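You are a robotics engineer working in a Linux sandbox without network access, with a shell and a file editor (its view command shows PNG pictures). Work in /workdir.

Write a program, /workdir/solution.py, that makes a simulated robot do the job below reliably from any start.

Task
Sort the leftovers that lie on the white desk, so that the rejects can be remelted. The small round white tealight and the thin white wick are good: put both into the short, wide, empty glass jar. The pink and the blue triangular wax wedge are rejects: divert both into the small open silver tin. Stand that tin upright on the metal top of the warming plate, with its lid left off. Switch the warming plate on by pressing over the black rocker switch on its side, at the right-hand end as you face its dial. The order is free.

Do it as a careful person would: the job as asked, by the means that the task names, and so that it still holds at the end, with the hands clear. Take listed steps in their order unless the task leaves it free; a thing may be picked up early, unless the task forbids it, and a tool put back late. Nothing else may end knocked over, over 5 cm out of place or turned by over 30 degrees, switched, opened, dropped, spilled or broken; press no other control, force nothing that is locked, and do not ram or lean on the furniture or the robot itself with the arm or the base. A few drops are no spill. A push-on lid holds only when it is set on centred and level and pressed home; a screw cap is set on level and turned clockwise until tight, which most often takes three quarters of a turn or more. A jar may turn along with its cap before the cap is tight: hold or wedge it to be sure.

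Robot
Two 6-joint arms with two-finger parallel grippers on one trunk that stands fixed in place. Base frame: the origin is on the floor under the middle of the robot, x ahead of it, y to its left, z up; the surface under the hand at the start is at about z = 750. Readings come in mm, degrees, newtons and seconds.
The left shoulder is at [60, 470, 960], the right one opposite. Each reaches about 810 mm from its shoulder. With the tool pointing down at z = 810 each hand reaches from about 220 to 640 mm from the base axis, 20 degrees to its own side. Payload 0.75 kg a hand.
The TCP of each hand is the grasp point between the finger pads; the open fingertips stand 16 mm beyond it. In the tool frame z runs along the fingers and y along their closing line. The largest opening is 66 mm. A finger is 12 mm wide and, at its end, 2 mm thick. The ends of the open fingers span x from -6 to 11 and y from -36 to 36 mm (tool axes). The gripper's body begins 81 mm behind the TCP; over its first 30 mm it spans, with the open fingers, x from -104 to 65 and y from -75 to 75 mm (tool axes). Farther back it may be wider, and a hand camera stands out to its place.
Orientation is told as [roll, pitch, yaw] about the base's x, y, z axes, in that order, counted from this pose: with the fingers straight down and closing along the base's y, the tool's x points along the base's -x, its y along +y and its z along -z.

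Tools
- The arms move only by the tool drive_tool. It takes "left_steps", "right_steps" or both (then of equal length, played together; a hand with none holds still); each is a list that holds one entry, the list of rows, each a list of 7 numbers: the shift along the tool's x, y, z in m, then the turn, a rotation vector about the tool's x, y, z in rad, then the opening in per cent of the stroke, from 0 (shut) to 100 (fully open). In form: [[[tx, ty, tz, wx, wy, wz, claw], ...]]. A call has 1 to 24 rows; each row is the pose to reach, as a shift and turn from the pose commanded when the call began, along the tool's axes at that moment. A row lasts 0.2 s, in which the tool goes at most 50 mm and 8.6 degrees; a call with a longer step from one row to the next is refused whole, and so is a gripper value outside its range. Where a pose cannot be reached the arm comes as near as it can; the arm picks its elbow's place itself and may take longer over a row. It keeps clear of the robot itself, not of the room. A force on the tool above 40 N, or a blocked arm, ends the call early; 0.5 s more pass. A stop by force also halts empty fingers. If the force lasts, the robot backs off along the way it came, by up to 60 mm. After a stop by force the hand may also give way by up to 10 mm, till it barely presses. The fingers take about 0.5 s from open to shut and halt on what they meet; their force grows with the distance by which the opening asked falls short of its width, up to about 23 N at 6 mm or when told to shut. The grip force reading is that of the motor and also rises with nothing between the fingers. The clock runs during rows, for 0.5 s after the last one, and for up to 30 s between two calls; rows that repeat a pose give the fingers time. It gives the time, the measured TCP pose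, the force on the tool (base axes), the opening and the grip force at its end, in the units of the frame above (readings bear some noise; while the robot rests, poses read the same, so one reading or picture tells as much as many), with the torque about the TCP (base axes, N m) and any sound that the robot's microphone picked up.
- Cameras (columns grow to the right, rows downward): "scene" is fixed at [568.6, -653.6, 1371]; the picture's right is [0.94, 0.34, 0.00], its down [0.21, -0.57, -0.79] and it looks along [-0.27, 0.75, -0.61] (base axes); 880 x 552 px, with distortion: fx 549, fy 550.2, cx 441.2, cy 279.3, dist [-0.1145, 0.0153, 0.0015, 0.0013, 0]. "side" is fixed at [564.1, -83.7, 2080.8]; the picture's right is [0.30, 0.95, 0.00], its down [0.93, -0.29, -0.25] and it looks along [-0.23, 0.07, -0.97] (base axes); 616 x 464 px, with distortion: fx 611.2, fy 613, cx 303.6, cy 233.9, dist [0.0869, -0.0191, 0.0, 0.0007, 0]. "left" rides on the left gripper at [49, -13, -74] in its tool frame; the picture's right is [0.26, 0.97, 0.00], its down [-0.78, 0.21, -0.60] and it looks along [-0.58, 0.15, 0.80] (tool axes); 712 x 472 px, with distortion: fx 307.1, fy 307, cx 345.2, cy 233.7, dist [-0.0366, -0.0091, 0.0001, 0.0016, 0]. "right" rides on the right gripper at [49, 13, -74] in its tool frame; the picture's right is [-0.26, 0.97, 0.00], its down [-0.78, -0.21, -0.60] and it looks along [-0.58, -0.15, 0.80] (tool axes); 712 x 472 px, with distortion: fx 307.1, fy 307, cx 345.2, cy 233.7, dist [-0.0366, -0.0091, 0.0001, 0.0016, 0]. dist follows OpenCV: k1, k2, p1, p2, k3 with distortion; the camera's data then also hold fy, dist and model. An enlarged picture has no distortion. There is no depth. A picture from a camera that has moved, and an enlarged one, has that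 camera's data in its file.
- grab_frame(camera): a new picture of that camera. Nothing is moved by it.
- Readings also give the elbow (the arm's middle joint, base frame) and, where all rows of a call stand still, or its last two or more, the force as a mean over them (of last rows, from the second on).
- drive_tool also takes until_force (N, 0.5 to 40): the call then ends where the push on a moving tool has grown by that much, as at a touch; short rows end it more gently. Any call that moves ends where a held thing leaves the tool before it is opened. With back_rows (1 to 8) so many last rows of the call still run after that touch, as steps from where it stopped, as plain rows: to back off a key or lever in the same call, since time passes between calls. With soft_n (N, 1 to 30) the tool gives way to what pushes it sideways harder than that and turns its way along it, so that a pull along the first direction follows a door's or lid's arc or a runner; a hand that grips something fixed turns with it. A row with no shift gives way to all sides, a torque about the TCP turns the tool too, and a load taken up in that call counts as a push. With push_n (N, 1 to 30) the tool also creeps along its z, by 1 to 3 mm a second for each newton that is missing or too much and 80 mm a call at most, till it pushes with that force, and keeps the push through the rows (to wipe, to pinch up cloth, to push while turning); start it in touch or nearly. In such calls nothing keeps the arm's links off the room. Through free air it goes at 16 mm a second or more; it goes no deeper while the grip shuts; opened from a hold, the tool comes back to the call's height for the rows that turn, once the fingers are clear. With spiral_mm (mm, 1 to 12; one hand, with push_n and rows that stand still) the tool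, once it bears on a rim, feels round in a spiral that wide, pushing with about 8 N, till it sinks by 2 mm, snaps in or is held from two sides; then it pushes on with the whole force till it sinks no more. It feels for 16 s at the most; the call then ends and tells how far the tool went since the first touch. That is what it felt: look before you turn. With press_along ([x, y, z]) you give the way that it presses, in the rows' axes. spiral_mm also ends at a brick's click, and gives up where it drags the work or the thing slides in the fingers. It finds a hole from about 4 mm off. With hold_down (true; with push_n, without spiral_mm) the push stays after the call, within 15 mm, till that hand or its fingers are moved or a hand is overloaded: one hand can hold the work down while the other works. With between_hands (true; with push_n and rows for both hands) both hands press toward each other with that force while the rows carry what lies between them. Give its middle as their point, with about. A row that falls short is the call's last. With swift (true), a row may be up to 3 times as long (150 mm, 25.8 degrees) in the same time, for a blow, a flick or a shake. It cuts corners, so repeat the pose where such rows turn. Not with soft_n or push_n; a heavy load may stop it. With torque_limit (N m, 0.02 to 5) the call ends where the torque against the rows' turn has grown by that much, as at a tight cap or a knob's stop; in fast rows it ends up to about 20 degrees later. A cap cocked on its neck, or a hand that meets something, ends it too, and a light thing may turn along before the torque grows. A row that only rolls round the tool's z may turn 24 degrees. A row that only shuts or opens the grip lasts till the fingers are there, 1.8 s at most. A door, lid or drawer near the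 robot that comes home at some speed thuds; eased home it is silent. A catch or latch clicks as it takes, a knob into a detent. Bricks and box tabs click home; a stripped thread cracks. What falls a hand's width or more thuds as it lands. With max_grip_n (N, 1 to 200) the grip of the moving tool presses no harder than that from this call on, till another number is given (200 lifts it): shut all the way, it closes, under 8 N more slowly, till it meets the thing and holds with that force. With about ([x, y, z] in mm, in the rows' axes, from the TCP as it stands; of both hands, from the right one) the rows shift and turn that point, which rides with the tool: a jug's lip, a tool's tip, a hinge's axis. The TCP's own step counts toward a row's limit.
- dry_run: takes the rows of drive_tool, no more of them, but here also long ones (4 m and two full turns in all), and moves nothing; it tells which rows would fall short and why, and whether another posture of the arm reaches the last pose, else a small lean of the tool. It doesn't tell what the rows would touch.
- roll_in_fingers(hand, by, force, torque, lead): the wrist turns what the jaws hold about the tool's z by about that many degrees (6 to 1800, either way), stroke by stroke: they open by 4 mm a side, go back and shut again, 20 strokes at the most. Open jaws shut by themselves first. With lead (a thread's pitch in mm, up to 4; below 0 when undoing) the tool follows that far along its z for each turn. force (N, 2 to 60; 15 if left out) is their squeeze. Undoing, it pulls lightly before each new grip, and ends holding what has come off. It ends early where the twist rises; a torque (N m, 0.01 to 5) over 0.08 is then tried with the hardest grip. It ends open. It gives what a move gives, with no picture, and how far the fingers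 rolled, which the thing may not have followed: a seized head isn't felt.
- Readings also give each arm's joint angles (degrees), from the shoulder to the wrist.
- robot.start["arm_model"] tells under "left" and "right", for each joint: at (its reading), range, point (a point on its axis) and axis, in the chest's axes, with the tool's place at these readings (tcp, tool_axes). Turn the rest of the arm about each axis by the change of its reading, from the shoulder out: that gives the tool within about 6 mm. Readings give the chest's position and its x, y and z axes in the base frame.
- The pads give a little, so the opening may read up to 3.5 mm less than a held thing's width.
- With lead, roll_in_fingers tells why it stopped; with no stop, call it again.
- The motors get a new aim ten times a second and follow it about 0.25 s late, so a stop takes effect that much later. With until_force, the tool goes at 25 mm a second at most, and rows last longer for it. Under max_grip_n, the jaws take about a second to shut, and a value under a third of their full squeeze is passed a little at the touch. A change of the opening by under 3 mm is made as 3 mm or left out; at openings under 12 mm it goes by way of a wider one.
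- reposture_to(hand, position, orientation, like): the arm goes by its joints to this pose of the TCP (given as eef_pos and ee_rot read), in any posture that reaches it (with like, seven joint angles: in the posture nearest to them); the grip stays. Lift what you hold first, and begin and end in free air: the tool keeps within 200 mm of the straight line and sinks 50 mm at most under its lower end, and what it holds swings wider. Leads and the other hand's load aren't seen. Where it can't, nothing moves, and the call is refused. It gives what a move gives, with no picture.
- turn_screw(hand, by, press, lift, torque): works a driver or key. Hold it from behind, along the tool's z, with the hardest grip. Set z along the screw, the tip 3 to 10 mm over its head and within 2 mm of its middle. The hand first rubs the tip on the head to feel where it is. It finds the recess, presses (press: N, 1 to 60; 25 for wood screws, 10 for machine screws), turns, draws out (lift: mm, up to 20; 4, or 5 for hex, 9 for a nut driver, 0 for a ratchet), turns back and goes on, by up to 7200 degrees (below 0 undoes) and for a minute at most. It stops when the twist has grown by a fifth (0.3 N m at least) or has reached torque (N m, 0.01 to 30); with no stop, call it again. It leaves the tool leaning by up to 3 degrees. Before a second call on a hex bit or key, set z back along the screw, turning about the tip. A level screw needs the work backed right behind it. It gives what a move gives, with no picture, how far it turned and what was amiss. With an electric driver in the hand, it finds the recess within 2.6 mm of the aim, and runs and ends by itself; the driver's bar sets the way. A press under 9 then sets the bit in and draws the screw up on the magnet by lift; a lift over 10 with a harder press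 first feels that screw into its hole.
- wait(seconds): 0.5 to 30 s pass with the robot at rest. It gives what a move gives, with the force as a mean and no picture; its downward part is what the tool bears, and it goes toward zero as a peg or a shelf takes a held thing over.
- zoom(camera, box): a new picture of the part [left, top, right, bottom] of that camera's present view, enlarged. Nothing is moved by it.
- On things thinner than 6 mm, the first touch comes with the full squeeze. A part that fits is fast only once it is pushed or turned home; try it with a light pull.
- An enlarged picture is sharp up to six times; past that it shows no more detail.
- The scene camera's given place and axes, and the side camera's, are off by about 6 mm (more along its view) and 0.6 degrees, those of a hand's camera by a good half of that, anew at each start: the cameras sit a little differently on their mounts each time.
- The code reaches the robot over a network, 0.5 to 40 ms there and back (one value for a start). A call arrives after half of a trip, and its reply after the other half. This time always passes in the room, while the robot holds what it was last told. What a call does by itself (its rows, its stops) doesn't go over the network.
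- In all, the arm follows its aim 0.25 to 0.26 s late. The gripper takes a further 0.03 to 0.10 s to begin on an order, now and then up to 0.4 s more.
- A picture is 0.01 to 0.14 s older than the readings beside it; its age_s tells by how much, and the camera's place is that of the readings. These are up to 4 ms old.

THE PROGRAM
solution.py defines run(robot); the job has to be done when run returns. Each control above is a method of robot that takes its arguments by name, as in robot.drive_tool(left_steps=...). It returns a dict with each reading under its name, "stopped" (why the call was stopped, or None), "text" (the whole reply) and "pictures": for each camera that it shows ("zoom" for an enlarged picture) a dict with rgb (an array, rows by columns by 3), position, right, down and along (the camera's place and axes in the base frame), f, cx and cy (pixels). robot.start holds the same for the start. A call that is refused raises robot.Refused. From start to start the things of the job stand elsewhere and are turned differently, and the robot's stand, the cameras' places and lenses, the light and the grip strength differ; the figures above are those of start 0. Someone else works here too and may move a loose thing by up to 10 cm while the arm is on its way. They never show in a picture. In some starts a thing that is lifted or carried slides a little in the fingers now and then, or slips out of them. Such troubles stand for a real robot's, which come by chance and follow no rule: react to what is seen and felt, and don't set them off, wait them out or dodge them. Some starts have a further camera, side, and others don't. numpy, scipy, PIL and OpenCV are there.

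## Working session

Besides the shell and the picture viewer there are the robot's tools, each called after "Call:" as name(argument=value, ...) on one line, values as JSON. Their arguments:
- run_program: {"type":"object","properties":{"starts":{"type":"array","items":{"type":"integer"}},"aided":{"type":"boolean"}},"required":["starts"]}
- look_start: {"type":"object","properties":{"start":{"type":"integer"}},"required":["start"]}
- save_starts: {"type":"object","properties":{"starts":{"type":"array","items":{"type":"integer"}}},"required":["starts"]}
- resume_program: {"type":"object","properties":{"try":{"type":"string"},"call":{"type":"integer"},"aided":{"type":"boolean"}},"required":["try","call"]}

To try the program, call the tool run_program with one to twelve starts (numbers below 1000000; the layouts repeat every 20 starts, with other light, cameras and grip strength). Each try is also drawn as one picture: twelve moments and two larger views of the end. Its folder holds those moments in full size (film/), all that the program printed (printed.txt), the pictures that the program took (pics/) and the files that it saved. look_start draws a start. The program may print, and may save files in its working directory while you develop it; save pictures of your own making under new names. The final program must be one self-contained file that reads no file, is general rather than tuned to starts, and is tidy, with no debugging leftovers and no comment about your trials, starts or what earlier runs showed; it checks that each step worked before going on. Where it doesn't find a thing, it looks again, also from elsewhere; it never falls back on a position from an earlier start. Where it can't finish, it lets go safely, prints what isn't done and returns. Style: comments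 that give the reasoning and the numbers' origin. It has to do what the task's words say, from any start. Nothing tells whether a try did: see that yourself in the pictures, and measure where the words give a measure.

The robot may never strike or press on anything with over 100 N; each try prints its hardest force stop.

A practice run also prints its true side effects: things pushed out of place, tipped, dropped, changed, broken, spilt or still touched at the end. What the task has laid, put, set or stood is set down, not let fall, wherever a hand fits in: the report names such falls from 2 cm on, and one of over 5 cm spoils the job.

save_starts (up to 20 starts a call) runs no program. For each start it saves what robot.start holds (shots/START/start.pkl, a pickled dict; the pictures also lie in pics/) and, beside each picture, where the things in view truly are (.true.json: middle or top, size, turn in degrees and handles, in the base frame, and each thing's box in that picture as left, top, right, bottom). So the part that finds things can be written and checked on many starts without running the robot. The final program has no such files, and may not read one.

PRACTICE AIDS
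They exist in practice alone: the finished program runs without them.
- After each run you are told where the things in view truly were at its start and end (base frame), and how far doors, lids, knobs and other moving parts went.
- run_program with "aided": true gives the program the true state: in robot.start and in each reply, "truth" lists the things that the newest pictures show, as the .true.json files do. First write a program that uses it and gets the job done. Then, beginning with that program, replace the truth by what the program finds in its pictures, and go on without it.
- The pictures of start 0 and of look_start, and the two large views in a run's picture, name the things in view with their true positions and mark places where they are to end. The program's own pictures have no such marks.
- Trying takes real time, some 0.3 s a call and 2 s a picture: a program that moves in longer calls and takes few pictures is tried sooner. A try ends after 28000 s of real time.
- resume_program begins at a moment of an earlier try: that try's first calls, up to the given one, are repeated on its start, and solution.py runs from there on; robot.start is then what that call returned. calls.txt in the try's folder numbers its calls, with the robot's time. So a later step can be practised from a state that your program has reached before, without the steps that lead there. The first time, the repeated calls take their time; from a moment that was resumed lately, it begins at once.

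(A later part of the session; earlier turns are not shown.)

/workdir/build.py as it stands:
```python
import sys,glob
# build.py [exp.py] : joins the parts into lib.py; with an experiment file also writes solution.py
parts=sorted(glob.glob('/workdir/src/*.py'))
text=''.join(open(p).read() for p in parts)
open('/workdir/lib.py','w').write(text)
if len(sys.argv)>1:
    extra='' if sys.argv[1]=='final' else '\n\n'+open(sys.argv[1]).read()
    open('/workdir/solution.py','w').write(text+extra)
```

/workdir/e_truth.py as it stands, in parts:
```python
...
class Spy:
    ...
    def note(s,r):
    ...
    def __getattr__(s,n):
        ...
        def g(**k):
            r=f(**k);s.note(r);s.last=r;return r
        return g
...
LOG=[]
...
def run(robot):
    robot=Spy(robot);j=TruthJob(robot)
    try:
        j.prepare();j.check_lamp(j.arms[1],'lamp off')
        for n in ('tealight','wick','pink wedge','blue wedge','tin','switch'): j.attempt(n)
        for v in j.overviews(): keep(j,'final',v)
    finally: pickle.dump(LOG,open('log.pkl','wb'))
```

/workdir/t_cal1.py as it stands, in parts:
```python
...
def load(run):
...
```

Call:
run_program(starts=[0,1,2,3], aided=true)

```text
start 0: the program ran to its end; ended at 354 s after 280 calls; force stops 0; side effects: none; picture: runs/013_start0/film.png
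truly, at the start (base frame, mm): tealight middle [469.0, -263.0, 758.0], turned 18.0 degrees; empty candle jar middle [261.0, -263.0, 794.0], turned -127.0 degrees; waxed wick middle [369.0, -97.0, 758.0], turned 71.0 degrees; wax wedge middle [228.0, 14.0, 753.0], turned 103.0 degrees; candle tin middle [311.0, 115.0, 775.0], turned 10.0 degrees; wax wedge middle [397.0, 288.0, 753.0], turned 59.0 degrees; warming plate top [537.0, 159.0, 862.0], turned -82.0 degrees; warming plate switch middle [568.0, 6.0, 806.0], turned to -0.0 degrees (shut 0.0, open 24.0); warming plate dial middle [452.0, 125.0, 795.0], turned to 0.0 degrees (shut 0.0, open 210.0); warming plate middle [541.0, 151.0, 806.0], turned -82.0 degrees; candle tin lid middle [550.0, -320.0, 755.0], turned -90.0 degrees; heat gun middle [500.0, 452.0, 774.0], turned -103.0 degrees
truly, at the end (base frame, mm): tealight middle [261.0, -263.0, 765.0], turned 33.0 degrees; empty candle jar middle [261.0, -263.0, 794.0], turned -127.0 degrees; waxed wick middle [250.0, -274.0, 822.0], turned -136.0 degrees; wax wedge middle [530.0, 152.0, 869.0], turned 15.0 degrees; candle tin middle [538.0, 161.0, 887.0], turned 135.0 degrees; wax wedge middle [536.0, 161.0, 875.0], turned 58.0 degrees; warming plate top [537.0, 159.0, 862.0], turned -82.0 degrees; warming plate switch middle [568.0, 6.0, 806.0], turned to 24.0 degrees (shut 0.0, open 24.0); heat gun switch middle [508.0, 491.0, 803.0], turned to -0.0 degrees (shut 0.0, open 24.0); heat gun middle [500.0, 452.0, 774.0], turned -103.0 degrees; heat gun cord middle [548.0, 701.0, 947.0]; wax wedge middle [261.0, 720.0, 753.0], turned 50.0 degrees; candle tin lid middle [550.0, -320.0, 755.0], turned -90.0 degrees; wax wedge middle [214.0, 726.0, 753.0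], turned -75.0 degrees; wax wedge middle [303.0, 755.0, 753.0], turned -80.0 degrees; wax wedge middle [243.0, 760.0, 753.0], turned 110.0 degrees
truly, parts that move: warming plate switch turns from 0 (shut) to 24 (open) degrees: -0 at the start, -0 to 24 on the way, 24 at the end; warming plate dial turns from 0 (shut) to 210 (open) degrees: 0 at the start, 0 to 0 on the way, 0 at the end; heat gun switch turns from 0 (shut) to 24 (open) degrees: -0 at the start, -0 to -0 on the way, -0 at the end; front box flap turns from 0 (shut) to 200 (open) degrees: 181.1 at the start, 181.1 to 181.1 on the way, 181.1 at the end; tare key slides from 0 (shut) to 2 (open) mm: -0 at the start, -0 to -0 on the way, -0 at the end; left box flap turns from 0 (shut) to 200 (open) degrees: 158.1 at the start, 158.1 to 158.1 on the way, 158.1 at the end
plate [-4.  -0.6  0. ] -81.4
tealight right lean 0 width 38 op 36.7 err [-0.7 -0.9 -0.5]
release lean 0 low 803.4 err [ 0.2 -0.2 -0.5]
== tealight [  0.   0. -29.] 0
wick right lean 15 width 2.5 op 1.6 err [-0.4 -1.6  0.5]
release lean 40 low 776.6 err [-1.1 -1.3  0.9]
== wick [-11. -11.  28.] 52
pink wedge left lean 0 width 34.5 op 33.9 err [ 1.  -1.   0.5]
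  hold pink wedge [-3.2  4.6 -0.4] tilt 1 op 33.9
release lean 0 low 799.5 err [1.9 1.8 5.9]
  MOVED tin [-6. -4. -2.] t 196.1 [39, 637] doing pink wedge
== pink wedge [ -6.  12. -18.] 180
  MOVED blue wedge [-18.  17.   0.] t 215.6 [20, 809] doing blue wedge
blue wedge left lean 10 width 34.5 op 0.0 err [2.2 0.2 0.5]
blue wedge: the fingers are 0.0 mm apart on the blue wedge, not 34
recover blue wedge 0.0 [409. 280. 768.]
  seek blue wedge [379.0, 305.0, 753.0] 0
blue wedge left lean 10 width 39 op 38.2 err [-0.5  1.4  0.1]
release lean 10 low 796.1 err [-0.1  0.6  1.1]
== blue wedge [ -1.   3. -12.] 0
  MOVED tin [7. 1. 1.] t 279.3 [43, 635] doing tin
tin left lean 0 width 2 op 2.3 err [ 1.9 -0.4  0.7]
  hold tin [-1.4  4.7 -0.2] tilt 1 op 2.3
  hold tin [-4.2 -1.3 -0.3] tilt 1 op 2.3
== tin [ 5.   2.6 25. ] 0
press 4 [-2.6 -1.   2.9] True

start 1: the program ran to its end; ended at 298 s after 240 calls; force stops 0; side effects: none; picture: runs/013_start1/film.png
truly, at the start (base frame, mm): tealight middle [570.0, -72.0, 758.0], turned 163.0 degrees; empty candle jar middle [277.0, -270.0, 794.0], turned -78.0 degrees; waxed wick middle [253.0, -117.0, 758.0], turned -4.0 degrees; wax wedge middle [264.0, -2.0, 753.0], turned -171.0 degrees; candle tin middle [332.0, 112.0, 775.0], turned 127.0 degrees; wax wedge middle [294.0, 203.0, 753.0], turned -79.0 degrees; warming plate top [537.0, 159.0, 862.0], turned -82.0 degrees; warming plate switch middle [568.0, 5.0, 806.0], turned to -0.0 degrees (shut 0.0, open 24.0); warming plate dial middle [452.0, 125.0, 795.0], turned to 0.0 degrees (shut 0.0, open 210.0); warming plate middle [541.0, 151.0, 806.0], turned -82.0 degrees; heat gun middle [500.0, 452.0, 774.0], turned -103.0 degrees
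truly, at the end (base frame, mm): tealight middle [284.0, -271.0, 765.0], turned 180.0 degrees; empty candle jar middle [280.0, -271.0, 794.0], turned -77.0 degrees; waxed wick middle [273.0, -286.0, 822.0], turned -132.0 degrees; wax wedge middle [543.0, 161.0, 869.0], turned -142.0 degrees; candle tin middle [538.0, 160.0, 887.0], turned 74.0 degrees; wax wedge middle [540.0, 159.0, 875.0], turned -103.0 degrees; warming plate top [537.0, 159.0, 862.0], turned -82.0 degrees; warming plate switch middle [568.0, 5.0, 806.0], turned to 24.0 degrees (shut 0.0, open 24.0); heat gun switch middle [508.0, 490.0, 803.0], turned to -0.0 degrees (shut 0.0, open 24.0); heat gun middle [500.0, 452.0, 774.0], turned -103.0 degrees; heat gun cord middle [548.0, 701.0, 947.0]; wax wedge middle [261.0, 720.0, 753.0], turned 50.0 degrees; candle tin lid middle [550.0, -320.0, 755.0], turned -90.0 degrees; wax wedge middle [214.0, 726.0, 753.0], turned -75.0 degrees; wax wedge middle [303.0, 755.0, 753.0], turned -80.0 degrees; wax wedge middle [243.0, 760.0, 753.0], turned 110.0 degrees
truly, parts that move: warming plate switch turns from 0 (shut) to 24 (open) degrees: -0 at the start, -0 to 24 on the way, 24 at the end; warming plate dial turns from 0 (shut) to 210 (open) degrees: 0 at the start, 0 to 0 on the way, 0 at the end; heat gun switch turns from 0 (shut) to 24 (open) degrees: -0 at the start, -0 to -0 on the way, -0 at the end; front box flap turns from 0 (shut) to 200 (open) degrees: 181.1 at the start, 181.1 to 181.1 on the way, 181.1 at the end; tare key slides from 0 (shut) to 2 (open) mm: -0 at the start, -0 to -0 on the way, -0 at the end; left box flap turns from 0 (shut) to 200 (open) degrees: 158.1 at the start, 158.1 to 158.1 on the way, 158.1 at the end
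plate [-5.3 -3.2  0. ] -82.2
tealight right lean 28 width 38 op 36.4 err [ 1.6 -0.4  0.1]
  hold tealight [ 2.2 -4.1 -1.6] tilt 16 op 36.4
release lean 10 low 798.4 err [-0.6 -1.3 -1. ]
== tealight [  1.  -2. -29.] 0
wick right lean 25 width 2.5 op 1.4 err [-1.2  0.2 -0.6]
  hold wick [-11.3  -2.8  -3.1] tilt 71 op 1.4
release lean 45 low 777.8 err [-1.7 -3.   1.2]
== wick [ -7. -15.  28.] 52
pink wedge left lean 0 width 39 op 38.2 err [ 0.9 -3.2 -0.3]
  hold pink wedge [3.8 5.9 0.9] tilt 0 op 38.2
release lean 0 low 798.9 err [ 0.1 -0.2  3.2]
  MOVED tin [-8. -5.  0.] t 181.6 [40, 633] doing pink wedge
== pink wedge [  4.  -3. -18.] 180
blue wedge left lean 0 width 39 op 38.2 err [-1.2  2.2 -0.9]
  hold blue wedge [-1.2  4.9 -0.9] tilt 0 op 38.2
  hold blue wedge [-2.5  6.1 -1.2] tilt 0 op 38.2
  hold blue wedge [-2.5  5.2 -1.2] tilt 0 op 38.2
release lean 0 low 795.4 err [-0.4  0.3 -0.2]
== blue wedge [  2.  -2. -12.] 0
tin left lean 0 width 2 op 2.9 err [-1.3  2.8 -0.2]
  hold tin [-0.6  4.1 -0.5] tilt 1 op 2.5
  hold tin [6.8 1.8 0.7] tilt 1 op 2.5
== tin [ 6.3  4.2 25. ] 0
press 6 [-2.6  1.4  1.2] True

start 2: the program ran to its end; ended at 453 s after 366 calls; force stops 0; side effects: none; picture: runs/013_start2/film.png
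truly, at the start (base frame, mm): tealight middle [476.0, -278.0, 758.0], turned 103.0 degrees; empty candle jar middle [354.0, -305.0, 794.0], turned 157.0 degrees; waxed wick middle [222.0, -224.0, 758.0], turned -91.0 degrees; wax wedge middle [282.0, 77.0, 753.0], turned -171.0 degrees; candle tin middle [213.0, 27.0, 775.0], turned 167.0 degrees; wax wedge middle [322.0, 157.0, 753.0], turned -133.0 degrees; warming plate top [487.0, 109.0, 862.0], turned -82.0 degrees; warming plate switch middle [518.0, -44.0, 806.0], turned to -0.0 degrees (shut 0.0, open 24.0); warming plate dial middle [402.0, 75.0, 795.0], turned to 0.0 degrees (shut 0.0, open 210.0); warming plate middle [491.0, 101.0, 806.0], turned -82.0 degrees; candle tin lid middle [500.0, -370.0, 755.0], turned -90.0 degrees; front box flap middle [721.0, -69.0, 974.0], turned to 181.1 degrees (shut 0.0, open 200.0); tissue middle [703.0, -351.0, 755.0], its own corners [[631.0, -342.0, 750.0], [689.0, -422.0, 752.0], [775.0, -362.0, 754.0], [716.0, -279.0, 750.0]], 85% lying open; heat gun middle [450.0, 402.0, 774.0], turned -103.0 degrees
truly, at the end (base frame, mm): tealight middle [350.0, -308.0, 765.0], turned -35.0 degrees; empty candle jar middle [354.0, -305.0, 794.0], turned 157.0 degrees; waxed wick middle [222.0, -224.0, 758.0], turned -91.0 degrees; wax wedge middle [488.0, 109.0, 869.0], turned -91.0 degrees; candle tin middle [488.0, 107.0, 887.0], turned -105.0 degrees; wax wedge middle [490.0, 104.0, 875.0], turned 78.0 degrees; warming plate top [487.0, 109.0, 862.0], turned -82.0 degrees; warming plate switch middle [518.0, -44.0, 806.0], turned to -0.0 degrees (shut 0.0, open 24.0); heat gun switch middle [458.0, 441.0, 803.0], turned to -0.0 degrees (shut 0.0, open 24.0);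 heat gun cord middle [498.0, 651.0, 947.0]; heat gun middle [450.0, 402.0, 774.0], turned -103.0 degrees; candle tin lid middle [500.0, -370.0, 755.0], turned -90.0 degrees; wax wedge middle [211.0, 670.0, 753.0], turned 50.0 degrees; wax wedge middle [253.0, 705.0, 753.0], turned -80.0 degrees; wax wedge middle [193.0, 710.0, 753.0], turned 110.0 degrees; wax wedge middle [230.0, 748.0, 753.0], turned 10.0 degrees
truly, parts that move: warming plate switch turns from 0 (shut) to 24 (open) degrees: -0 at the start, -0 to -0 on the way, -0 at the end; warming plate dial turns from 0 (shut) to 210 (open) degrees: 0 at the start, 0 to 0 on the way, 0 at the end; front box flap turns from 0 (shut) to 200 (open) degrees: 181.1 at the start, 181.1 to 181.1 on the way, 181.1 at the end; heat gun switch turns from 0 (shut) to 24 (open) degrees: -0 at the start, -0 to -0 on the way, -0 at the end; tare key slides from 0 (shut) to 2 (open) mm: -0 at the start, -0 to -0 on the way, -0 at the end; hot plate dial turns from 0 (shut) to 170 (open) degrees: 0 at the start, 0 to 0 on the way, 0 at the end; left box flap turns from 0 (shut) to 200 (open) degrees: 158.1 at the start, 158.1 to 158.1 on the way, 158.1 at the end
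plate [2.7 2.6 0. ] -81.7
  MOVED tealight [-52. -41.   0.] t 83.4 [811, 85] doing tealight
tealight right lean 10 width 38 op 36.5 err [ 0.5 -1.6 -0.2]
  hold tealight [ 8.3  0.5 -1.1] tilt 1 op 36.5
release lean 10 low 802.4 err [-1.5 -1.6 -1.9]
== tealight [ -4.  -3. -29.] 0
wick right lean 5 width 2.5 op 0.0 err [-0.3 -0.8 22.6]
wick: the fingers are 0.0 mm apart on the wick, not 2
recover wick 0.0 [ 221. -251.  790.]
  seek wick [222.0, -224.0, 758.0] 0
wick right lean 5 width 2.5 op 0.0 err [-4.5 -0.8 36.6]
wick: the fingers are 0.0 mm apart on the wick, not 2
recover wick 0.0 [ 217. -251.  804.]
  seek wick [222.0, -224.0, 758.0] 0
wick right lean 5 width 2.5 op 0.0 err [ 3.4 -1.3 35. ]
wick: the fingers are 0.0 mm apart on the wick, not 2
recover wick 0.0 [ 225. -251.  802.]
  seek wick [222.0, -224.0, 758.0] 0
wick right lean 5 width 2.5 op 0.0 err [ 1.6  4.  36.7]
wick: the fingers are 0.0 mm apart on the wick, not 2
recover wick 0.0 [ 223. -246.  804.]
pink wedge left lean 0 width 39 op 37.9 err [-0.8  0.2 -0.1]
release lean 0 low 796.6 err [-1.1 -0.7  0.9]
== pink wedge [  1.   0. -18.] 0
blue wedge left lean -10 width 39 op 37.9 err [ 0.6  0.9 -0.4]
release lean 10 low 799.7 err [-1.3 -1.3  3.8]
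== blue wedge [-6. -5. -5.] 52
tin left lean 0 width 2 op 1.9 err [-0.8  0.2  0.4]
  hold tin [ 4.6 -0.  -1.4] tilt 1 op 1.9
== tin [-1.7 -4.6 25. ] 0
press 8 [-9.  -0.4 20.1] False

start 3: the program ran to its end; ended at 299 s after 240 calls; force stops 0; side effects: none; picture: runs/013_start3/film.png
truly, at the start (base frame, mm): tealight middle [540.0, -200.0, 758.0], turned -40.0 degrees; empty candle jar middle [269.0, -332.0, 794.0], turned 47.0 degrees; waxed wick middle [234.0, -66.0, 758.0], turned 61.0 degrees; wax wedge middle [326.0, 93.0, 753.0], turned 176.0 degrees; candle tin middle [242.0, 113.0, 775.0], turned -35.0 degrees; wax wedge middle [215.0, 282.0, 753.0], turned 173.0 degrees; warming plate top [487.0, 159.0, 862.0], turned -82.0 degrees; warming plate switch middle [518.0, 6.0, 806.0], turned to -0.0 degrees (shut 0.0, open 24.0); warming plate dial middle [402.0, 125.0, 795.0], turned to 0.0 degrees (shut 0.0, open 210.0); warming plate middle [491.0, 151.0, 806.0], turned -82.0 degrees; candle tin lid middle [500.0, -320.0, 755.0], turned -90.0 degrees; front box flap middle [721.0, -19.0, 974.0], turned to 181.1 degrees (shut 0.0, open 200.0); waxy wick holder middle [630.0, -150.0, 754.0], turned -90.0 degrees; heat gun middle [450.0, 452.0, 774.0], turned -103.0 degrees; heat gun switch middle [458.0, 491.0, 803.0], turned to -0.0 degrees (shut 0.0, open 24.0)
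truly, at the end (base frame, mm): tealight middle [268.0, -335.0, 765.0], turned -69.0 degrees; empty candle jar middle [269.0, -332.0, 794.0], turned 46.0 degrees; waxed wick middle [246.0, -339.0, 826.0], turned -168.0 degrees; wax wedge middle [488.0, 161.0, 869.0], turned 154.0 degrees; candle tin middle [488.0, 159.0, 887.0], turned -1.0 degrees; wax wedge middle [497.0, 159.0, 875.0], turned -26.0 degrees; warming plate top [487.0, 159.0, 862.0], turned -82.0 degrees; warming plate switch middle [518.0, 6.0, 806.0], turned to 24.0 degrees (shut 0.0, open 24.0); heat gun switch middle [458.0, 491.0, 803.0], turned to -0.0 degrees (shut 0.0, open 24.0); heat gun middle [450.0, 452.0, 774.0], turned -103.0 degrees; heat gun cord middle [498.0, 701.0, 947.0]; candle tin lid middle [500.0, -320.0, 755.0], turned -90.0 degrees; wax wedge middle [211.0, 720.0, 753.0], turned 50.0 degrees; wax wedge middle [253.0, 755.0, 753.0], turned -80.0 degrees; wax wedge middle [164.0, 726.0, 753.0], turned -75.0 degrees; warming plate middle [491.0, 151.0, 806.0], turned -82.0 degrees
truly, parts that move: warming plate switch turns from 0 (shut) to 24 (open) degrees: -0 at the start, -0 to 24 on the way, 24 at the end; warming plate dial turns from 0 (shut) to 210 (open) degrees: 0 at the start, 0 to 0 on the way, 0 at the end; front box flap turns from 0 (shut) to 200 (open) degrees: 181.1 at the start, 181.1 to 181.1 on the way, 181.1 at the end; heat gun switch turns from 0 (shut) to 24 (open) degrees: -0 at the start, -0 to -0 on the way, -0 at the end; tare key slides from 0 (shut) to 2 (open) mm: -0 at the start, -0 to -0 on the way, -0 at the end; left box flap turns from 0 (shut) to 200 (open) degrees: 158.1 at the start, 158.1 to 158.1 on the way, 158.1 at the end
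plate [-3.5  3.8  0. ] -81.3
tealight right lean 0 width 38 op 36.5 err [1.1 1.7 0.8]
release lean 0 low 803.3 err [-1.5 -0.8 -0.6]
== tealight [ -1.  -3. -29.] 0
wick right lean -15 width 2.5 op 1.5 err [-0.6 -1.6  0.4]
release lean 55 low 777.1 err [-1.4 -0.6  1.2]
== wick [-23.  -7.  32.] 62
  MOVED tin [  6. -64.   0.] t 160.0 [445, 643] doing pink wedge
pink wedge left lean 10 width 39 op 38.0 err [ 0.6 -0.8  0.2]
release lean 10 low 794.9 err [-0.1  0.5 -0.1]
== pink wedge [ -1.   1. -18.] 0
blue wedge left lean 10 width 39 op 38.0 err [-2.8 -0.1  0. ]
  hold blue wedge [-7.   1.6  1.8] tilt 1 op 38.0
release lean 10 low 798.2 err [ 1.  -0.4  3.3]
== blue wedge [  5.  -7. -12.] 0
tin left lean 0 width 2 op 3.8 err [-0.1  0.5 -1. ]
  hold tin [-4.8 -0.8 -2.2] tilt 1 op 3.8
== tin [ 4.5 -3.8 25. ] 0
press 4 [-3.8  1.3  4.6] True
```

```bash
cd /workdir && ls runs/013_start2 && head -c 1500 runs/013_start2/calls.txt && echo ... && grep -n "" runs/013_start2/calls.txt | sed -n '95,125p' | cut -c1-260 && tail -22 runs/013_start2/calls.txt | cut -c1-260
```

```text
calls.txt
film
film.png
log.pkl
pics
printed.txt
solution.py
1 2.3 s grab_frame
2 4.1 s reposture_to
3 7.7 s drive_tool
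4 8.4 s reposture_to
5 9.8 s drive_tool
6 9.8 s zoom
7 10.1 s zoom
8 12.9 s drive_tool
9 13.0 s zoom
10 15.7 s drive_tool
11 15.8 s zoom
12 17.8 s drive_tool
13 17.8 s zoom
14 20.8 s drive_tool
15 20.8 s zoom
16 23.2 s drive_tool
17 23.2 s zoom
18 26.7 s drive_tool
19 26.7 s zoom
20 29.4 s drive_tool
21 32.3 s drive_tool
22 32.4 s zoom
23 36.7 s drive_tool
24 36.7 s zoom
25 38.9 s drive_tool
26 39.0 s zoom
27 41.2 s drive_tool
28 41.2 s zoom
29 43.6 s drive_tool
30 43.7 s zoom
31 48.3 s drive_tool
32 52.4 s zoom
33 52.5 s zoom
34 52.6 s zoom
35 52.7 s zoom
36 52.8 s zoom
37 52.9 s zoom
38 55.3 s drive_tool
39 55.3 s grab_frame
40 56.7 s drive_tool
41 56.7 s grab_frame
42 58.7 s drive_tool
43 58.8 s grab_frame
44 60.2 s drive_tool
45 60.2 s grab_frame
46 63.4 s drive_tool
47 65.8 s drive_tool
48 65.8 s grab_frame
49 67.2 s drive_tool
50 67.2 s grab_frame
51 68.7 s drive_tool
52 68.7 s grab_frame
53 70.9 s drive_tool
54 70.9 s grab_frame
55 74.0 s drive_tool
56 78.1 s drive_tool
57 78.2 s zoom
58 81.8 s drive_tool
59 81.8 s grab_frame
60 83.4 s drive_tool
61 84.4 s drive_tool
62 85.4 s drive_tool
63 86.3 s drive_tool
64 87.3 s drive_tool
65 87.3 s grab_frame
66 89.0 s drive_tool
67 95.3 s drive_tool
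68 95.4 s grab_frame
69 97.0 s drive_tool
70 98.0 s drive_tool
71 98.9 s drive_tool
72 98.9 s grab_frame
73 100.3 s drive_tool
74 101.3 s drive_tool
75 102.2 s drive_tool
76 103.6 s drive_tool
77 105.3 s drive_tool
78 105.3 ...
95:95 132.7 s drive_tool
96:96 132.7 s grab_frame
97:97 134.5 s drive_tool
98:98 135.4 s drive_tool
99:99 136.4 s drive_tool
100:100 137.5 s drive_tool
101:101 138.5 s drive_tool
102:102 138.5 s grab_frame
103:103 139.7 s drive_tool
104:104 140.7 s drive_tool
105:105 141.6 s drive_tool
106:106 142.6 s drive_tool
107:107 143.5 s drive_tool
108:108 144.4 s drive_tool
109:109 145.6 s drive_tool
110:110 146.3 s drive_tool
111:111 147.7 s drive_tool
112:112 149.4 s drive_tool
113:113 151.0 s drive_tool
114:114 152.3 s drive_tool
115:115 156.3 s drive_tool
116:116 156.4 s zoom
117:117 156.5 s zoom
118:118 156.6 s zoom
119:119 156.7 s zoom
120:120 156.8 s zoom
121:121 156.8 s zoom
122:122 159.2 s drive_tool
123:123 159.3 s grab_frame
124:124 160.7 s drive_tool
125:125 160.7 s grab_frame
345 431.9 s zoom
346 432.1 s zoom
347 432.1 s zoom
348 432.2 s zoom
349 434.6 s drive_tool
350 434.6 s grab_frame
351 436.0 s drive_tool
352 436.1 s grab_frame
353 438.1 s drive_tool
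354 438.1 s grab_frame
355 439.5 s drive_tool
356 439.5 s grab_frame
357 442.7 s drive_tool
358 445.1 s drive_tool
359 445.1 s grab_frame
360 446.5 s drive_tool
361 446.5 s grab_frame
362 447.9 s drive_tool
363 447.9 s grab_frame
364 450.2 s drive_tool
365 450.2 s grab_frame
366 453.4 s drive_tool
```

View /workdir/runs/013_start2/film.png

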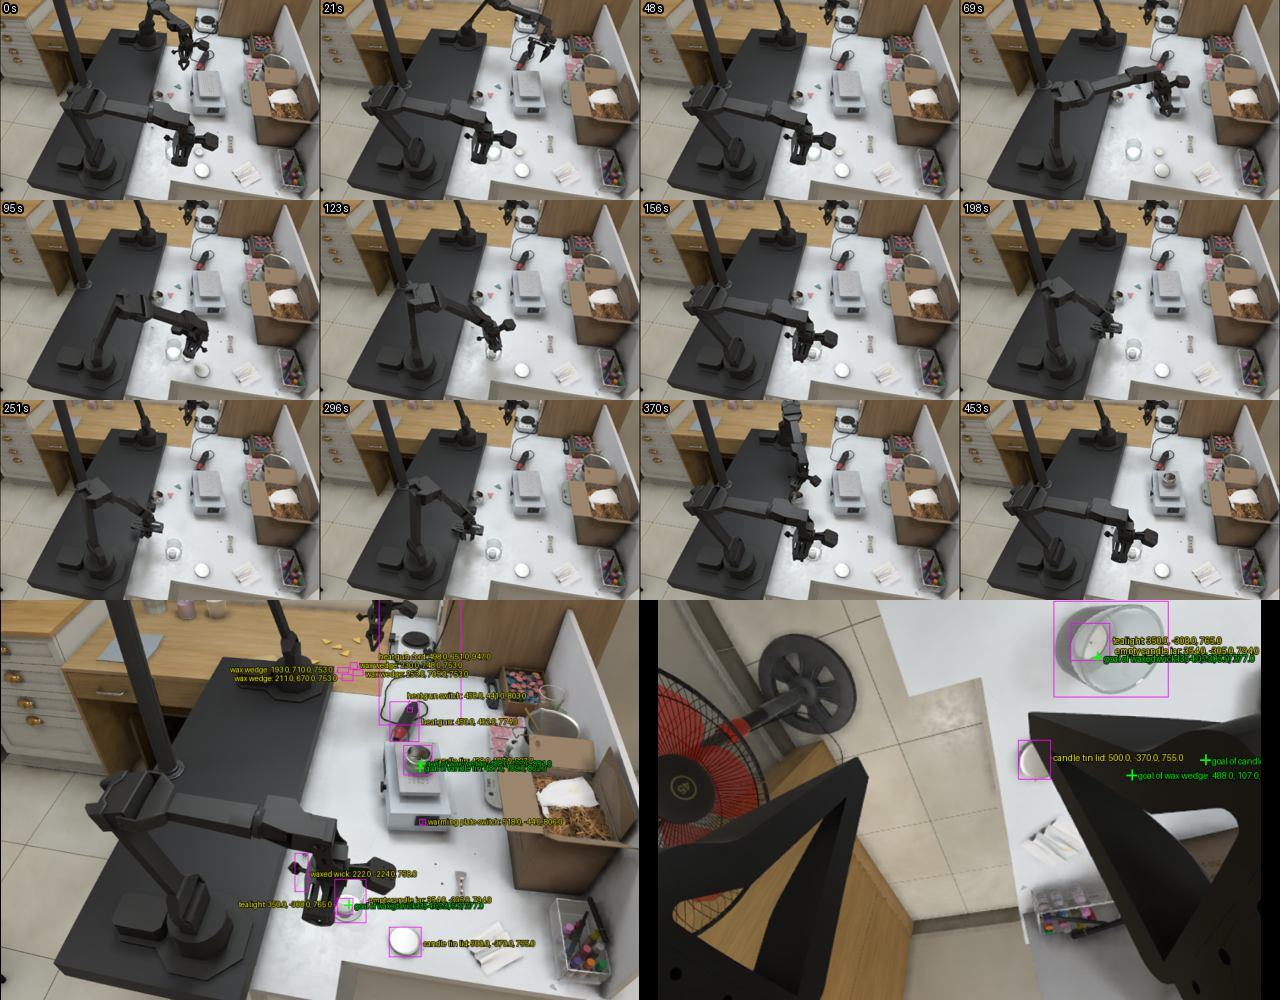

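```bash
cd /workdir && ls runs/013_start2/film && ls runs/013_start2/pics | tail -60 | tr '\n' ' ' && python3 - <<'E'
import pickle,cv2,numpy as np
L=pickle.load(open('runs/013_start2/log.pkl','rb'))
print([(i,d['tag']) for i,d in enumerate(L) if 'survey' not in d['tag'] and d['tag']!='final'])
ims=[cv2.imdecode(d['view']['rgb'],1)[:,:,::-1] for d in L if d['tag'] in('switch',)]+[cv2.imdecode(d['view']['rgb'],1)[:,:,::-1] for d in L if d['tag'] in('spot wick',)][:2]
f=cv2.imread(sorted(__import__('glob').glob('runs/013_start2/film/*'))[7]);print(f.shape)
ims.append(cv2.resize(f[150:430,200:622],(712,472)))
cv2.imwrite('/tmp/a.png',np.vstack([np.hstack(ims[:2]),np.hstack(ims[2:4])]))
for d in L:
    if d['tag'] in('switch','spot wick'): print(d['tag'],d['arm'][1][0].round(1),d['arm'][1][1].round(2).tolist())
E
```

```text
00_0s.png
01_21s.png
02_48s.png
03_69s.png
04_95s.png
05_123s.png
06_156s.png
07_198s.png
08_251s.png
09_296s.png
10_370s.png
11_453s.png
298_left.json 298_left.png 305_left.json 305_left.png 307_left.json 307_left.png 313_left.json 313_left.png 322_left.json 322_left.png 324_left.json 324_left.png 325_left.json 325_left.png 330_left.json 330_left.png 337_left.json 337_left.png 339_left.json 339_left.png 341_left.json 341_left.png 345_left.json 345_left.png 347_left.json 347_left.png 358_left.json 358_left.png 363_right.json 363_right.png 380_zoom.json 380_zoom.png 382_zoom.json 382_zoom.png 383_zoom.json 383_zoom.png 384_zoom.json 384_zoom.png 385_zoom.json 385_zoom.png 386_zoom.json 386_zoom.png 387_zoom.json 387_zoom.png 390_left.json 390_left.png 392_left.json 392_left.png 394_left.json 394_left.png 396_left.json 396_left.png 399_right.json 399_right.png 401_right.json 401_right.png 403_right.json 403_right.png 405_right.json 405_right.png [(14, 'lamp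 off'), (15, 'spot tealight'), (16, 'spot tealight'), (17, 'spot tealight'), (18, 'spot tealight'), (19, 'hold tealight'), (20, 'hold tealight'), (21, 'spot jar'), (22, 'spot jar'), (23, 'check tealight'), (24, 'spot wick'), (25, 'spot wick'), (40, 'spot wick'), (41, 'spot wick'), (56, 'spot wick'), (57, 'spot wick'), (72, 'spot wick'), (73, 'spot wick'), (74, 'spot pink wedge'), (75, 'spot pink wedge'), (76, 'hold pink wedge'), (77, 'hold pink wedge'), (78, 'spot tin'), (79, 'spot tin'), (80, 'check pink wedge'), (81, 'spot blue wedge'), (82, 'spot blue wedge'), (83, 'hold blue wedge'), (84, 'hold blue wedge'), (85, 'spot tin'), (86, 'spot tin'), (87, 'check blue wedge'), (88, 'spot tin'), (89, 'spot tin'), (90, 'hold tin'), (91, 'hold tin'), (92, 'check tin'), (93, 'switch'), (94, 'lamp on')]
(400, 640, 3)
spot wick [ 219.7 -256.3  840.9] [[-0.01, -1.0, -0.01], [-1.0, 0.01, 0.08], [-0.08, 0.01, -1.0]]
spot wick [ 221.9 -251.4  789.1] [[-0.02, -1.0, -0.02], [-1.0, 0.02, 0.06], [-0.06, 0.02, -1.0]]
spot wick [ 218.5 -256.9  846.8] [[-0.02, -1.0, -0.01], [-1.0, 0.02, 0.08], [-0.08, 0.01, -1.0]]
spot wick [ 218.  -255.8  787.8] [[-0.02, -1.0, -0.04], [-1.0, 0.02, 0.04], [-0.04, 0.04, -1.0]]
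spot wick [ 218.8 -256.7  845.9] [[-0.02, -1.0, -0.01], [-1.0, 0.02, 0.08], [-0.08, 0.01, -1.0]]
spot wick [ 221.3 -252.6  788.8] [[-0.01, -1.0, -0.03], [-1.0, 0.01, 0.05], [-0.05, 0.03, -1.0]]
spot wick [ 220.7 -255.4  846.9] [[-0.02, -1.0, -0.0], [-1.0, 0.02, 0.08], [-0.08, 0.01, -1.0]]
spot wick [ 220.9 -251.5  788. ] [[-0.01, -1.0, -0.03], [-1.0, 0.01, 0.05], [-0.05, 0.03, -1.0]]
switch [ 533.1 -118.3  847.5] [[0.05, -0.99, -0.14], [-0.47, -0.15, 0.87], [-0.88, 0.02, -0.47]]
```

View /tmp/a.png

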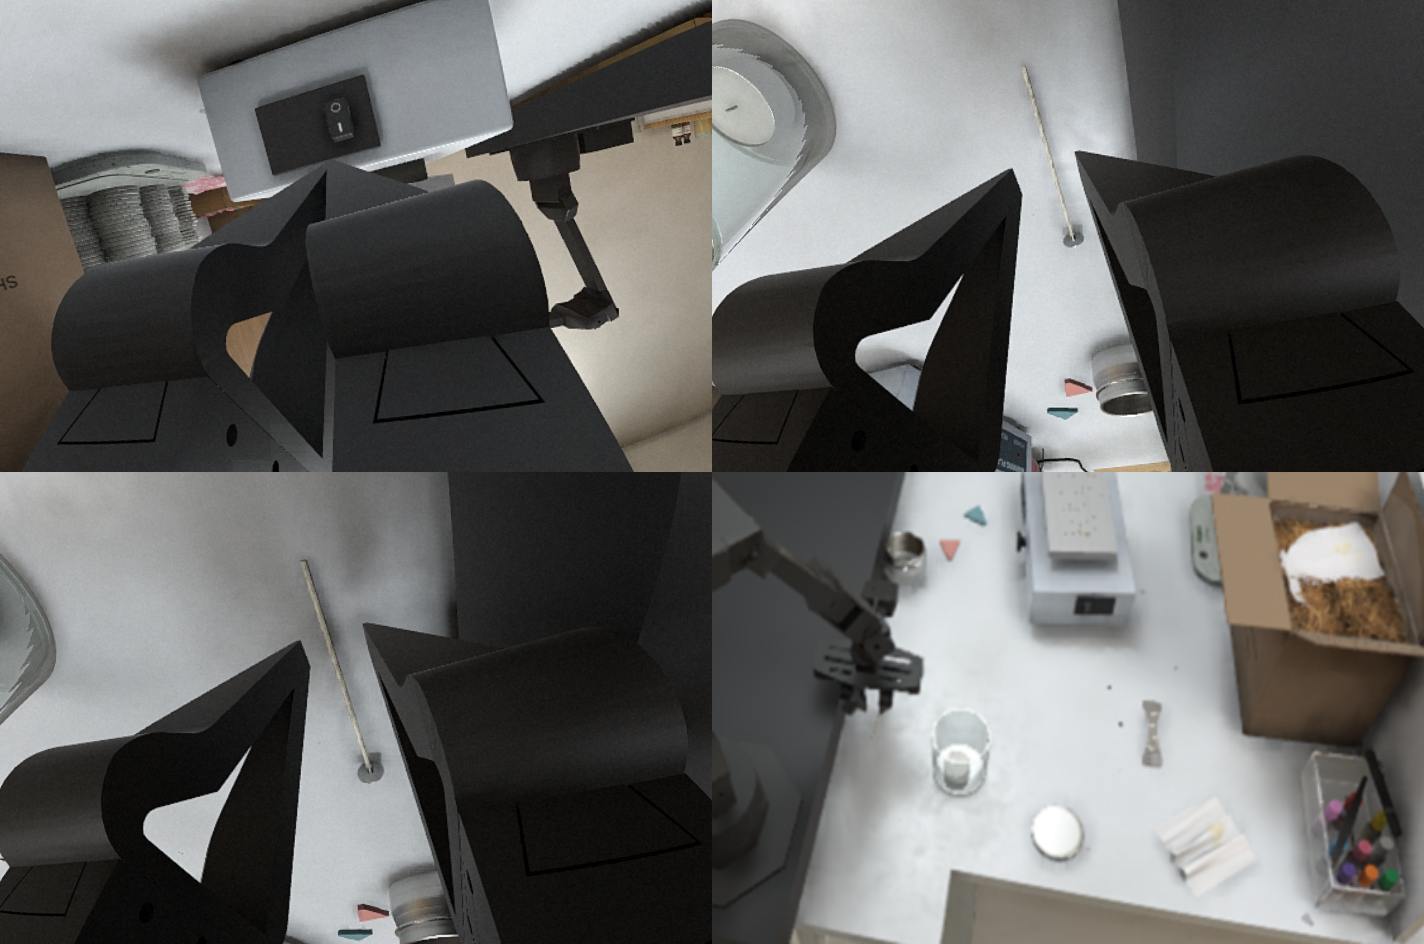

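```bash
cd /workdir && python3 - <<'E'
s=open('e_truth.py').read()
s=s.replace("r=f(**k);s.note(r);s.last=r;return r","r=f(**k);s.note(r);s.last=r;CALLS.append((n,k,r.get('text'),s.job and [(tuple(a.command),a.claw) for a in s.job.arms]));return r")
s=s.replace("LOG=[]","LOG=[];CALLS=[]")
s=s.replace("finally: pickle.dump(LOG,open('log.pkl','wb'))","finally: pickle.dump(LOG,open('log.pkl','wb'));pickle.dump(CALLS,open('calls.pkl','wb'))")
open('e_truth.py','w').write(s)
E
python3 build.py e_truth.py
```

```text
(no output)
```

Call:
run_program(starts=[2], aided=true)

```text
start 2: the program ran to its end; ended at 444 s after 365 calls; force stops 0; side effects: none; picture: runs/014_start2/film.png
truly, at the start (base frame, mm): tealight middle [476.0, -278.0, 758.0], turned 103.0 degrees; empty candle jar middle [354.0, -305.0, 794.0], turned 157.0 degrees; waxed wick middle [222.0, -224.0, 758.0], turned -91.0 degrees; wax wedge middle [282.0, 77.0, 753.0], turned -171.0 degrees; candle tin middle [213.0, 27.0, 775.0], turned 167.0 degrees; wax wedge middle [322.0, 157.0, 753.0], turned -133.0 degrees; warming plate top [487.0, 109.0, 862.0], turned -82.0 degrees; warming plate switch middle [518.0, -44.0, 806.0], turned to -0.0 degrees (shut 0.0, open 24.0); warming plate dial middle [402.0, 75.0, 795.0], turned to 0.0 degrees (shut 0.0, open 210.0); warming plate middle [491.0, 101.0, 806.0], turned -82.0 degrees; candle tin lid middle [500.0, -370.0, 755.0], turned -90.0 degrees; front box flap middle [721.0, -69.0, 974.0], turned to 181.1 degrees (shut 0.0, open 200.0); tissue middle [703.0, -351.0, 755.0], its own corners [[631.0, -342.0, 750.0], [689.0, -422.0, 752.0], [775.0, -362.0, 754.0], [716.0, -279.0, 750.0]], 85% lying open; heat gun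 middle [450.0, 402.0, 774.0], turned -103.0 degrees
truly, at the end (base frame, mm): tealight middle [350.0, -312.0, 765.0], turned 77.0 degrees; empty candle jar middle [352.0, -305.0, 794.0], turned 155.0 degrees; waxed wick middle [222.0, -224.0, 758.0], turned -91.0 degrees; wax wedge middle [493.0, 107.0, 869.0], turned -150.0 degrees; candle tin middle [490.0, 106.0, 887.0], turned -104.0 degrees; wax wedge middle [491.0, 108.0, 875.0], turned -151.0 degrees; warming plate top [487.0, 109.0, 862.0], turned -82.0 degrees; warming plate switch middle [518.0, -44.0, 806.0], turned to -0.0 degrees (shut 0.0, open 24.0); heat gun switch middle [458.0, 441.0, 803.0], turned to -0.0 degrees (shut 0.0, open 24.0); heat gun cord middle [498.0, 651.0, 947.0]; heat gun middle [450.0, 402.0, 774.0], turned -103.0 degrees; candle tin lid middle [500.0, -370.0, 755.0], turned -90.0 degrees; wax wedge middle [211.0, 670.0, 753.0], turned 50.0 degrees; wax wedge middle [253.0, 705.0, 753.0], turned -80.0 degrees; wax wedge middle [193.0, 710.0, 753.0], turned 110.0 degrees; wax wedge middle [230.0, 748.0, 753.0], turned 10.0 degrees
truly, parts that move: warming plate switch turns from 0 (shut) to 24 (open) degrees: -0 at the start, -0 to -0 on the way, -0 at the end; warming plate dial turns from 0 (shut) to 210 (open) degrees: 0 at the start, 0 to 0 on the way, 0 at the end; front box flap turns from 0 (shut) to 200 (open) degrees: 181.1 at the start, 181.1 to 181.1 on the way, 181.1 at the end; heat gun switch turns from 0 (shut) to 24 (open) degrees: -0 at the start, -0 to -0 on the way, -0 at the end; tare key slides from 0 (shut) to 2 (open) mm: -0 at the start, -0 to -0 on the way, -0 at the end; hot plate dial turns from 0 (shut) to 170 (open) degrees: 0 at the start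, 0 to 0 on the way, 0 at the end; left box flap turns from 0 (shut) to 200 (open) degrees: 158.1 at the start, 158.1 to 158.1 on the way, 158.1 at the end
plate [3.  2.4 0. ] -81.6
tealight right lean 0 width 38 op 36.5 err [ 0.8 -0.7 -0.1]
release lean 0 low 802.8 err [-1.1 -0.  -1. ]
== tealight [ -2.  -7. -29.] 0
wick right lean 5 width 2.5 op 0.0 err [-7.9 -6.1 23.2]
wick: the fingers are 0.0 mm apart on the wick, not 2
recover wick 0.0 [ 214. -256.  790.]
  seek wick [222.0, -224.0, 758.0] 0
wick right lean 5 width 2.5 op 0.0 err [-1.2 -1.6 34.5]
wick: the fingers are 0.0 mm apart on the wick, not 2
recover wick 0.0 [ 220. -251.  802.]
  seek wick [222.0, -224.0, 758.0] 0
wick right lean 5 width 2.5 op 0.0 err [-8.5 -7.8 21.2]
wick: the fingers are 0.0 mm apart on the wick, not 2
recover wick 0.0 [ 213. -258.  788.]
  seek wick [222.0, -224.0, 758.0] 0
wick right lean 5 width 2.5 op 0.0 err [-7.3 -7.  23.1]
wick: the fingers are 0.0 mm apart on the wick, not 2
recover wick 0.0 [ 214. -257.  790.]
  MOVED tin [ 48. -57.   0.] t 297.6 [524, 578] doing pink wedge
pink wedge left lean 0 width 39 op 37.9 err [ 0.   1.3 -0.1]
release lean 0 low 796.4 err [-0.1  0.9  0.7]
== pink wedge [  0.  -4. -18.] 0
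blue wedge left lean 10 width 39 op 37.9 err [ 1.2 -1.6 -0.1]
  hold blue wedge [-4.9 -2.2  1.6] tilt 1 op 37.9
release lean 10 low 800.3 err [ 1.1 -1.8  5.3]
== blue wedge [  5.  -2. -12.] 0
tin left lean 0 width 2 op 1.7 err [ 0.2 -0.4  1. ]
  hold tin [5.3 0.6 0. ] tilt 0 op 1.7
== tin [ 0.  -5.4 25. ] 0
press 8 [-10.1   3.4  36.2] False
```

```bash
cd /workdir && cat > calls.py <<'E'
import pickle,sys,re,numpy as np
C=pickle.load(open(sys.argv[1]+'/calls.pkl','rb'))
a,b=int(sys.argv[2]),int(sys.argv[3]);side=sys.argv[4] if len(sys.argv)>4 else 'right'
for i in range(a,b):
    n,k,t,cmd=C[i]
    if n in('zoom','grab_frame'): print(i+1,n);continue
    L=[l for l in t.split('\n') if not re.match(r'(left|right)_|chest|time_s',l)]
    g=lambda key:(re.search(side+'_'+key+r': (.*)',t) or [0,''])[1]
    c=C[i+1][3][side=='right'][0][0].round(1) if i+1<len(C) and C[i+1][3] else ''
    print(i+1,n[:5],'cmd',c,'pos',g('eef_pos'),'F',g('contact_force'),'q',g('joint angles'),' | '.join(L)[:300])
E
python3 calls.py runs/014_start2 84 108; python3 - <<'E'
import pickle
C=pickle.load(open('/workdir/runs/014_start2/calls.pkl','rb'))
print(C[95][2])
E
```

```text
85 drive cmd [ 349.7 -307.6  830.4] pos [350.7, -308.7, 830.2] F [0.6, -0.9, -0.1] q [29.4, 12.9, 0.0, 121.3, -0.7, 48.0, -1.3] right joints allow a turn about the tool's z of: [170.0, -170.0]
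86 drive cmd [ 355.7 -304.3  889.7] pos [349.6, -307.4, 875.5] F [0.4, 0.4, -10.0] q [29.5, 7.1, 0.0, 118.6, -0.4, 56.6, -1.4] right joints allow a turn about the tool's z of: [170.0, -170.0]
87 drive cmd [ 367.9 -300.2  936.7] pos [365.0, -299.8, 932.7] F [-11.2, -5.6, -3.2] q [29.3, 9.3, 0.0, 103.6, -0.2, 77.0, -0.5] right joints allow a turn about the tool's z of: [170.0, -170.0]
88 grab_frame
89 drive cmd [ 216.4 -261.5  828.9] pos [217.0, -262.2, 843.2] F [2.3, 0.7, 7.1] q [50.3, -2.0, 0.0, 139.0, 5.1, 41.3, -43.3] right hand out of reach, approached as far as the arm can: row 16 (row 16: the arm would meet the robot's body; short by 16.0 mm and 0.0 degrees) | right joints allow a turn about the tool's z of: [220.0, -130.0]
90 grab_frame
91 drive cmd [ 215.9 -258.   786.2] pos [217.0, -259.1, 800.7] F [2.2, 1.1, 7.1] q [50.8, 6.5, 0.0, 140.4, 6.3, 31.7, -44.5] right joints allow a turn about the tool's z of: [220.0, -130.0]
92 drive cmd [ 221.9 -250.6  777.4] pos [218.8, -256.1, 790.5] F [-5.5, -7.7, 5.5] q [50.8, 9.6, 0.0, 139.0, 6.5, 31.3, -44.8] right joints allow a turn about the tool's z of: [220.0, -130.0]
93 drive cmd [ 221.5 -251.   775.8] pos [219.1, -255.4, 789.2] F [-5.6, -7.4, 3.7] q [51.0, 9.9, 0.0, 138.9, 6.5, 30.9, -44.7] right joints allow a turn about the tool's z of: [220.0, -130.0]
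94 grab_frame
95 drive cmd [ 215.7 -256.2  770.3] pos [214.6, -256.9, 785.1] F [3.6, 1.8, 5.3] q [51.4, 9.8, 0.0, 140.7, 7.3, 28.2, -45.0] right joints allow a turn about the tool's z of: [0.0, 0.0]
96 drive cmd [ 224.9 -249.7  760.7] pos [221.0, -253.3, 774.6] F [-7.1, -6.4, 4.2] q [50.8, 13.1, 0.0, 138.9, 7.7, 27.5, -45.8] right joints allow a turn about the tool's z of: [220.0, -130.0]
97 drive cmd [ 216.2 -256.1  757. ] pos [216.3, -255.2, 772.0] F [2.6, 1.2, 5.1] q [51.3, 13.4, 0.0, 139.2, 7.6, 27.5, -45.7] right joints allow a turn about the tool's z of: [0.0, 0.0]
98 drive cmd [ 228.9 -244.8  770. ] pos [222.7, -250.4, 776.3] F [-2.7, -0.5, -11.1] q [51.1, 13.0, 0.0, 138.4, 7.2, 27.7, -45.0] right joints allow a turn about the tool's z of: [220.0, -130.0]
99 drive cmd [ 214.1 -259.5  754.8] pos [213.8, -257.2, 772.4] F [2.0, 0.7, 5.8] q [51.5, 13.2, 0.0, 139.6, 7.3, 27.9, -44.9] right joints allow a turn about the tool's z of: [0.0, 0.0]
100 drive cmd [ 216.9 -257.2  767.3] pos [212.2, -258.9, 777.7] F [7.3, 7.7, -8.1] q [51.6, 11.5, 0.0, 140.5, 7.1, 27.8, -44.6] right joints allow a turn about the tool's z of: [0.0, 0.0]
101 drive cmd [ 216.9 -257.2  764.4] pos [213.6, -258.0, 778.3] F [1.4, 3.9, 0.9] q [51.5, 11.3, 0.0, 140.7, 7.4, 27.3, -45.1] right joints allow a turn about the tool's z of: [0.0, 0.0]
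102 drive cmd [ 215.8 -255.3  782. ] pos [210.7, -261.3, 789.1] F [-0.6, -1.6, -10.2] q [51.5, 8.9, 0.0, 140.6, 6.7, 30.8, -44.3] right joints allow a turn about the tool's z of: [20.0, -10.0]
103 drive cmd [ 215.8 -255.3  782. ] pos [210.7, -260.8, 790.2] F [-1.0, 1.0, -9.9] q [51.5, 8.8, 0.0, 140.5, 6.9, 30.9, -44.5] right joints allow a turn about the tool's z of: [220.0, -130.0]
104 drive cmd [ 215.8 -255.3  782. ] pos [210.8, -260.8, 790.2] F [0.5, 0.9, 0.2] q [51.5, 8.8, 0.0, 140.5, 6.8, 31.0, -44.4] right joints allow a turn about the tool's z of: [0.0, 0.0]
105 drive cmd [ 217.8 -256.5  825.2] pos [212.7, -260.5, 831.2] F [-0.9, -0.3, -11.9] q [51.4, 0.8, 0.0, 138.8, 5.1, 40.3, -42.3] right joints allow a turn about the tool's z of: [210.0, -130.0]
106 drive cmd [ 218.1 -256.   871.7] pos [213.2, -260.8, 877.7] F [-1.3, 0.9, -10.8] q [51.2, -6.7, 0.0, 135.5, 4.3, 51.1, -41.3] right joints allow a turn about the tool's z of: [210.0, -130.0]
107 drive cmd [ 327.6 -473.6 1032.5] pos [324.1, -473.6, 1043.4] F [-9.2, 0.9, -7.7] q [-0.4, -16.6, 0.0, 110.6, -0.4, 87.9, -1.1] right joints allow a turn about the tool's z of: [170.0, -170.0]
108 zoom
time_s: 124.8
left_eef_pos: [325.0, 466.6, 1025.7]
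left_ee_rot: [-4.4, 1.3, -1.9]
left_contact_force: [-1.4, -0.7, -0.2]
left_ft_torque: [0.01, 0.02, 0.02]
left_opening: 66.0
left_grip_force: 0.0
left_joint angles: [-2.5, -16.3, 0.0, 113.9, 4.3, 84.1, -4.9]
left_elbow: [33.0, 469.1, 1265.1]
right_eef_pos: [221.0, -253.3, 774.6]
right_ee_rot: [2.3, -2.8, 89.6]
right_contact_force: [-7.1, -6.4, 4.2]
right_ft_torque: [0.05, -0.12, 0.03]
right_opening: 20.9
right_grip_force: 0.0
right_joint angles: [50.8, 13.1, 0.0, 138.9, 7.7, 27.5, -45.8]
right_elbow: [140.1, -372.0, 1239.0]
right joints allow a turn about the tool's z of: [220.0, -130.0]
chest position: [0.0, 0.0, 959.9]
chest axes: [[1.0, 0.0, 0.0], [0.0, 1.0, 0.0], [0.0, 0.0, 1.0]]
```

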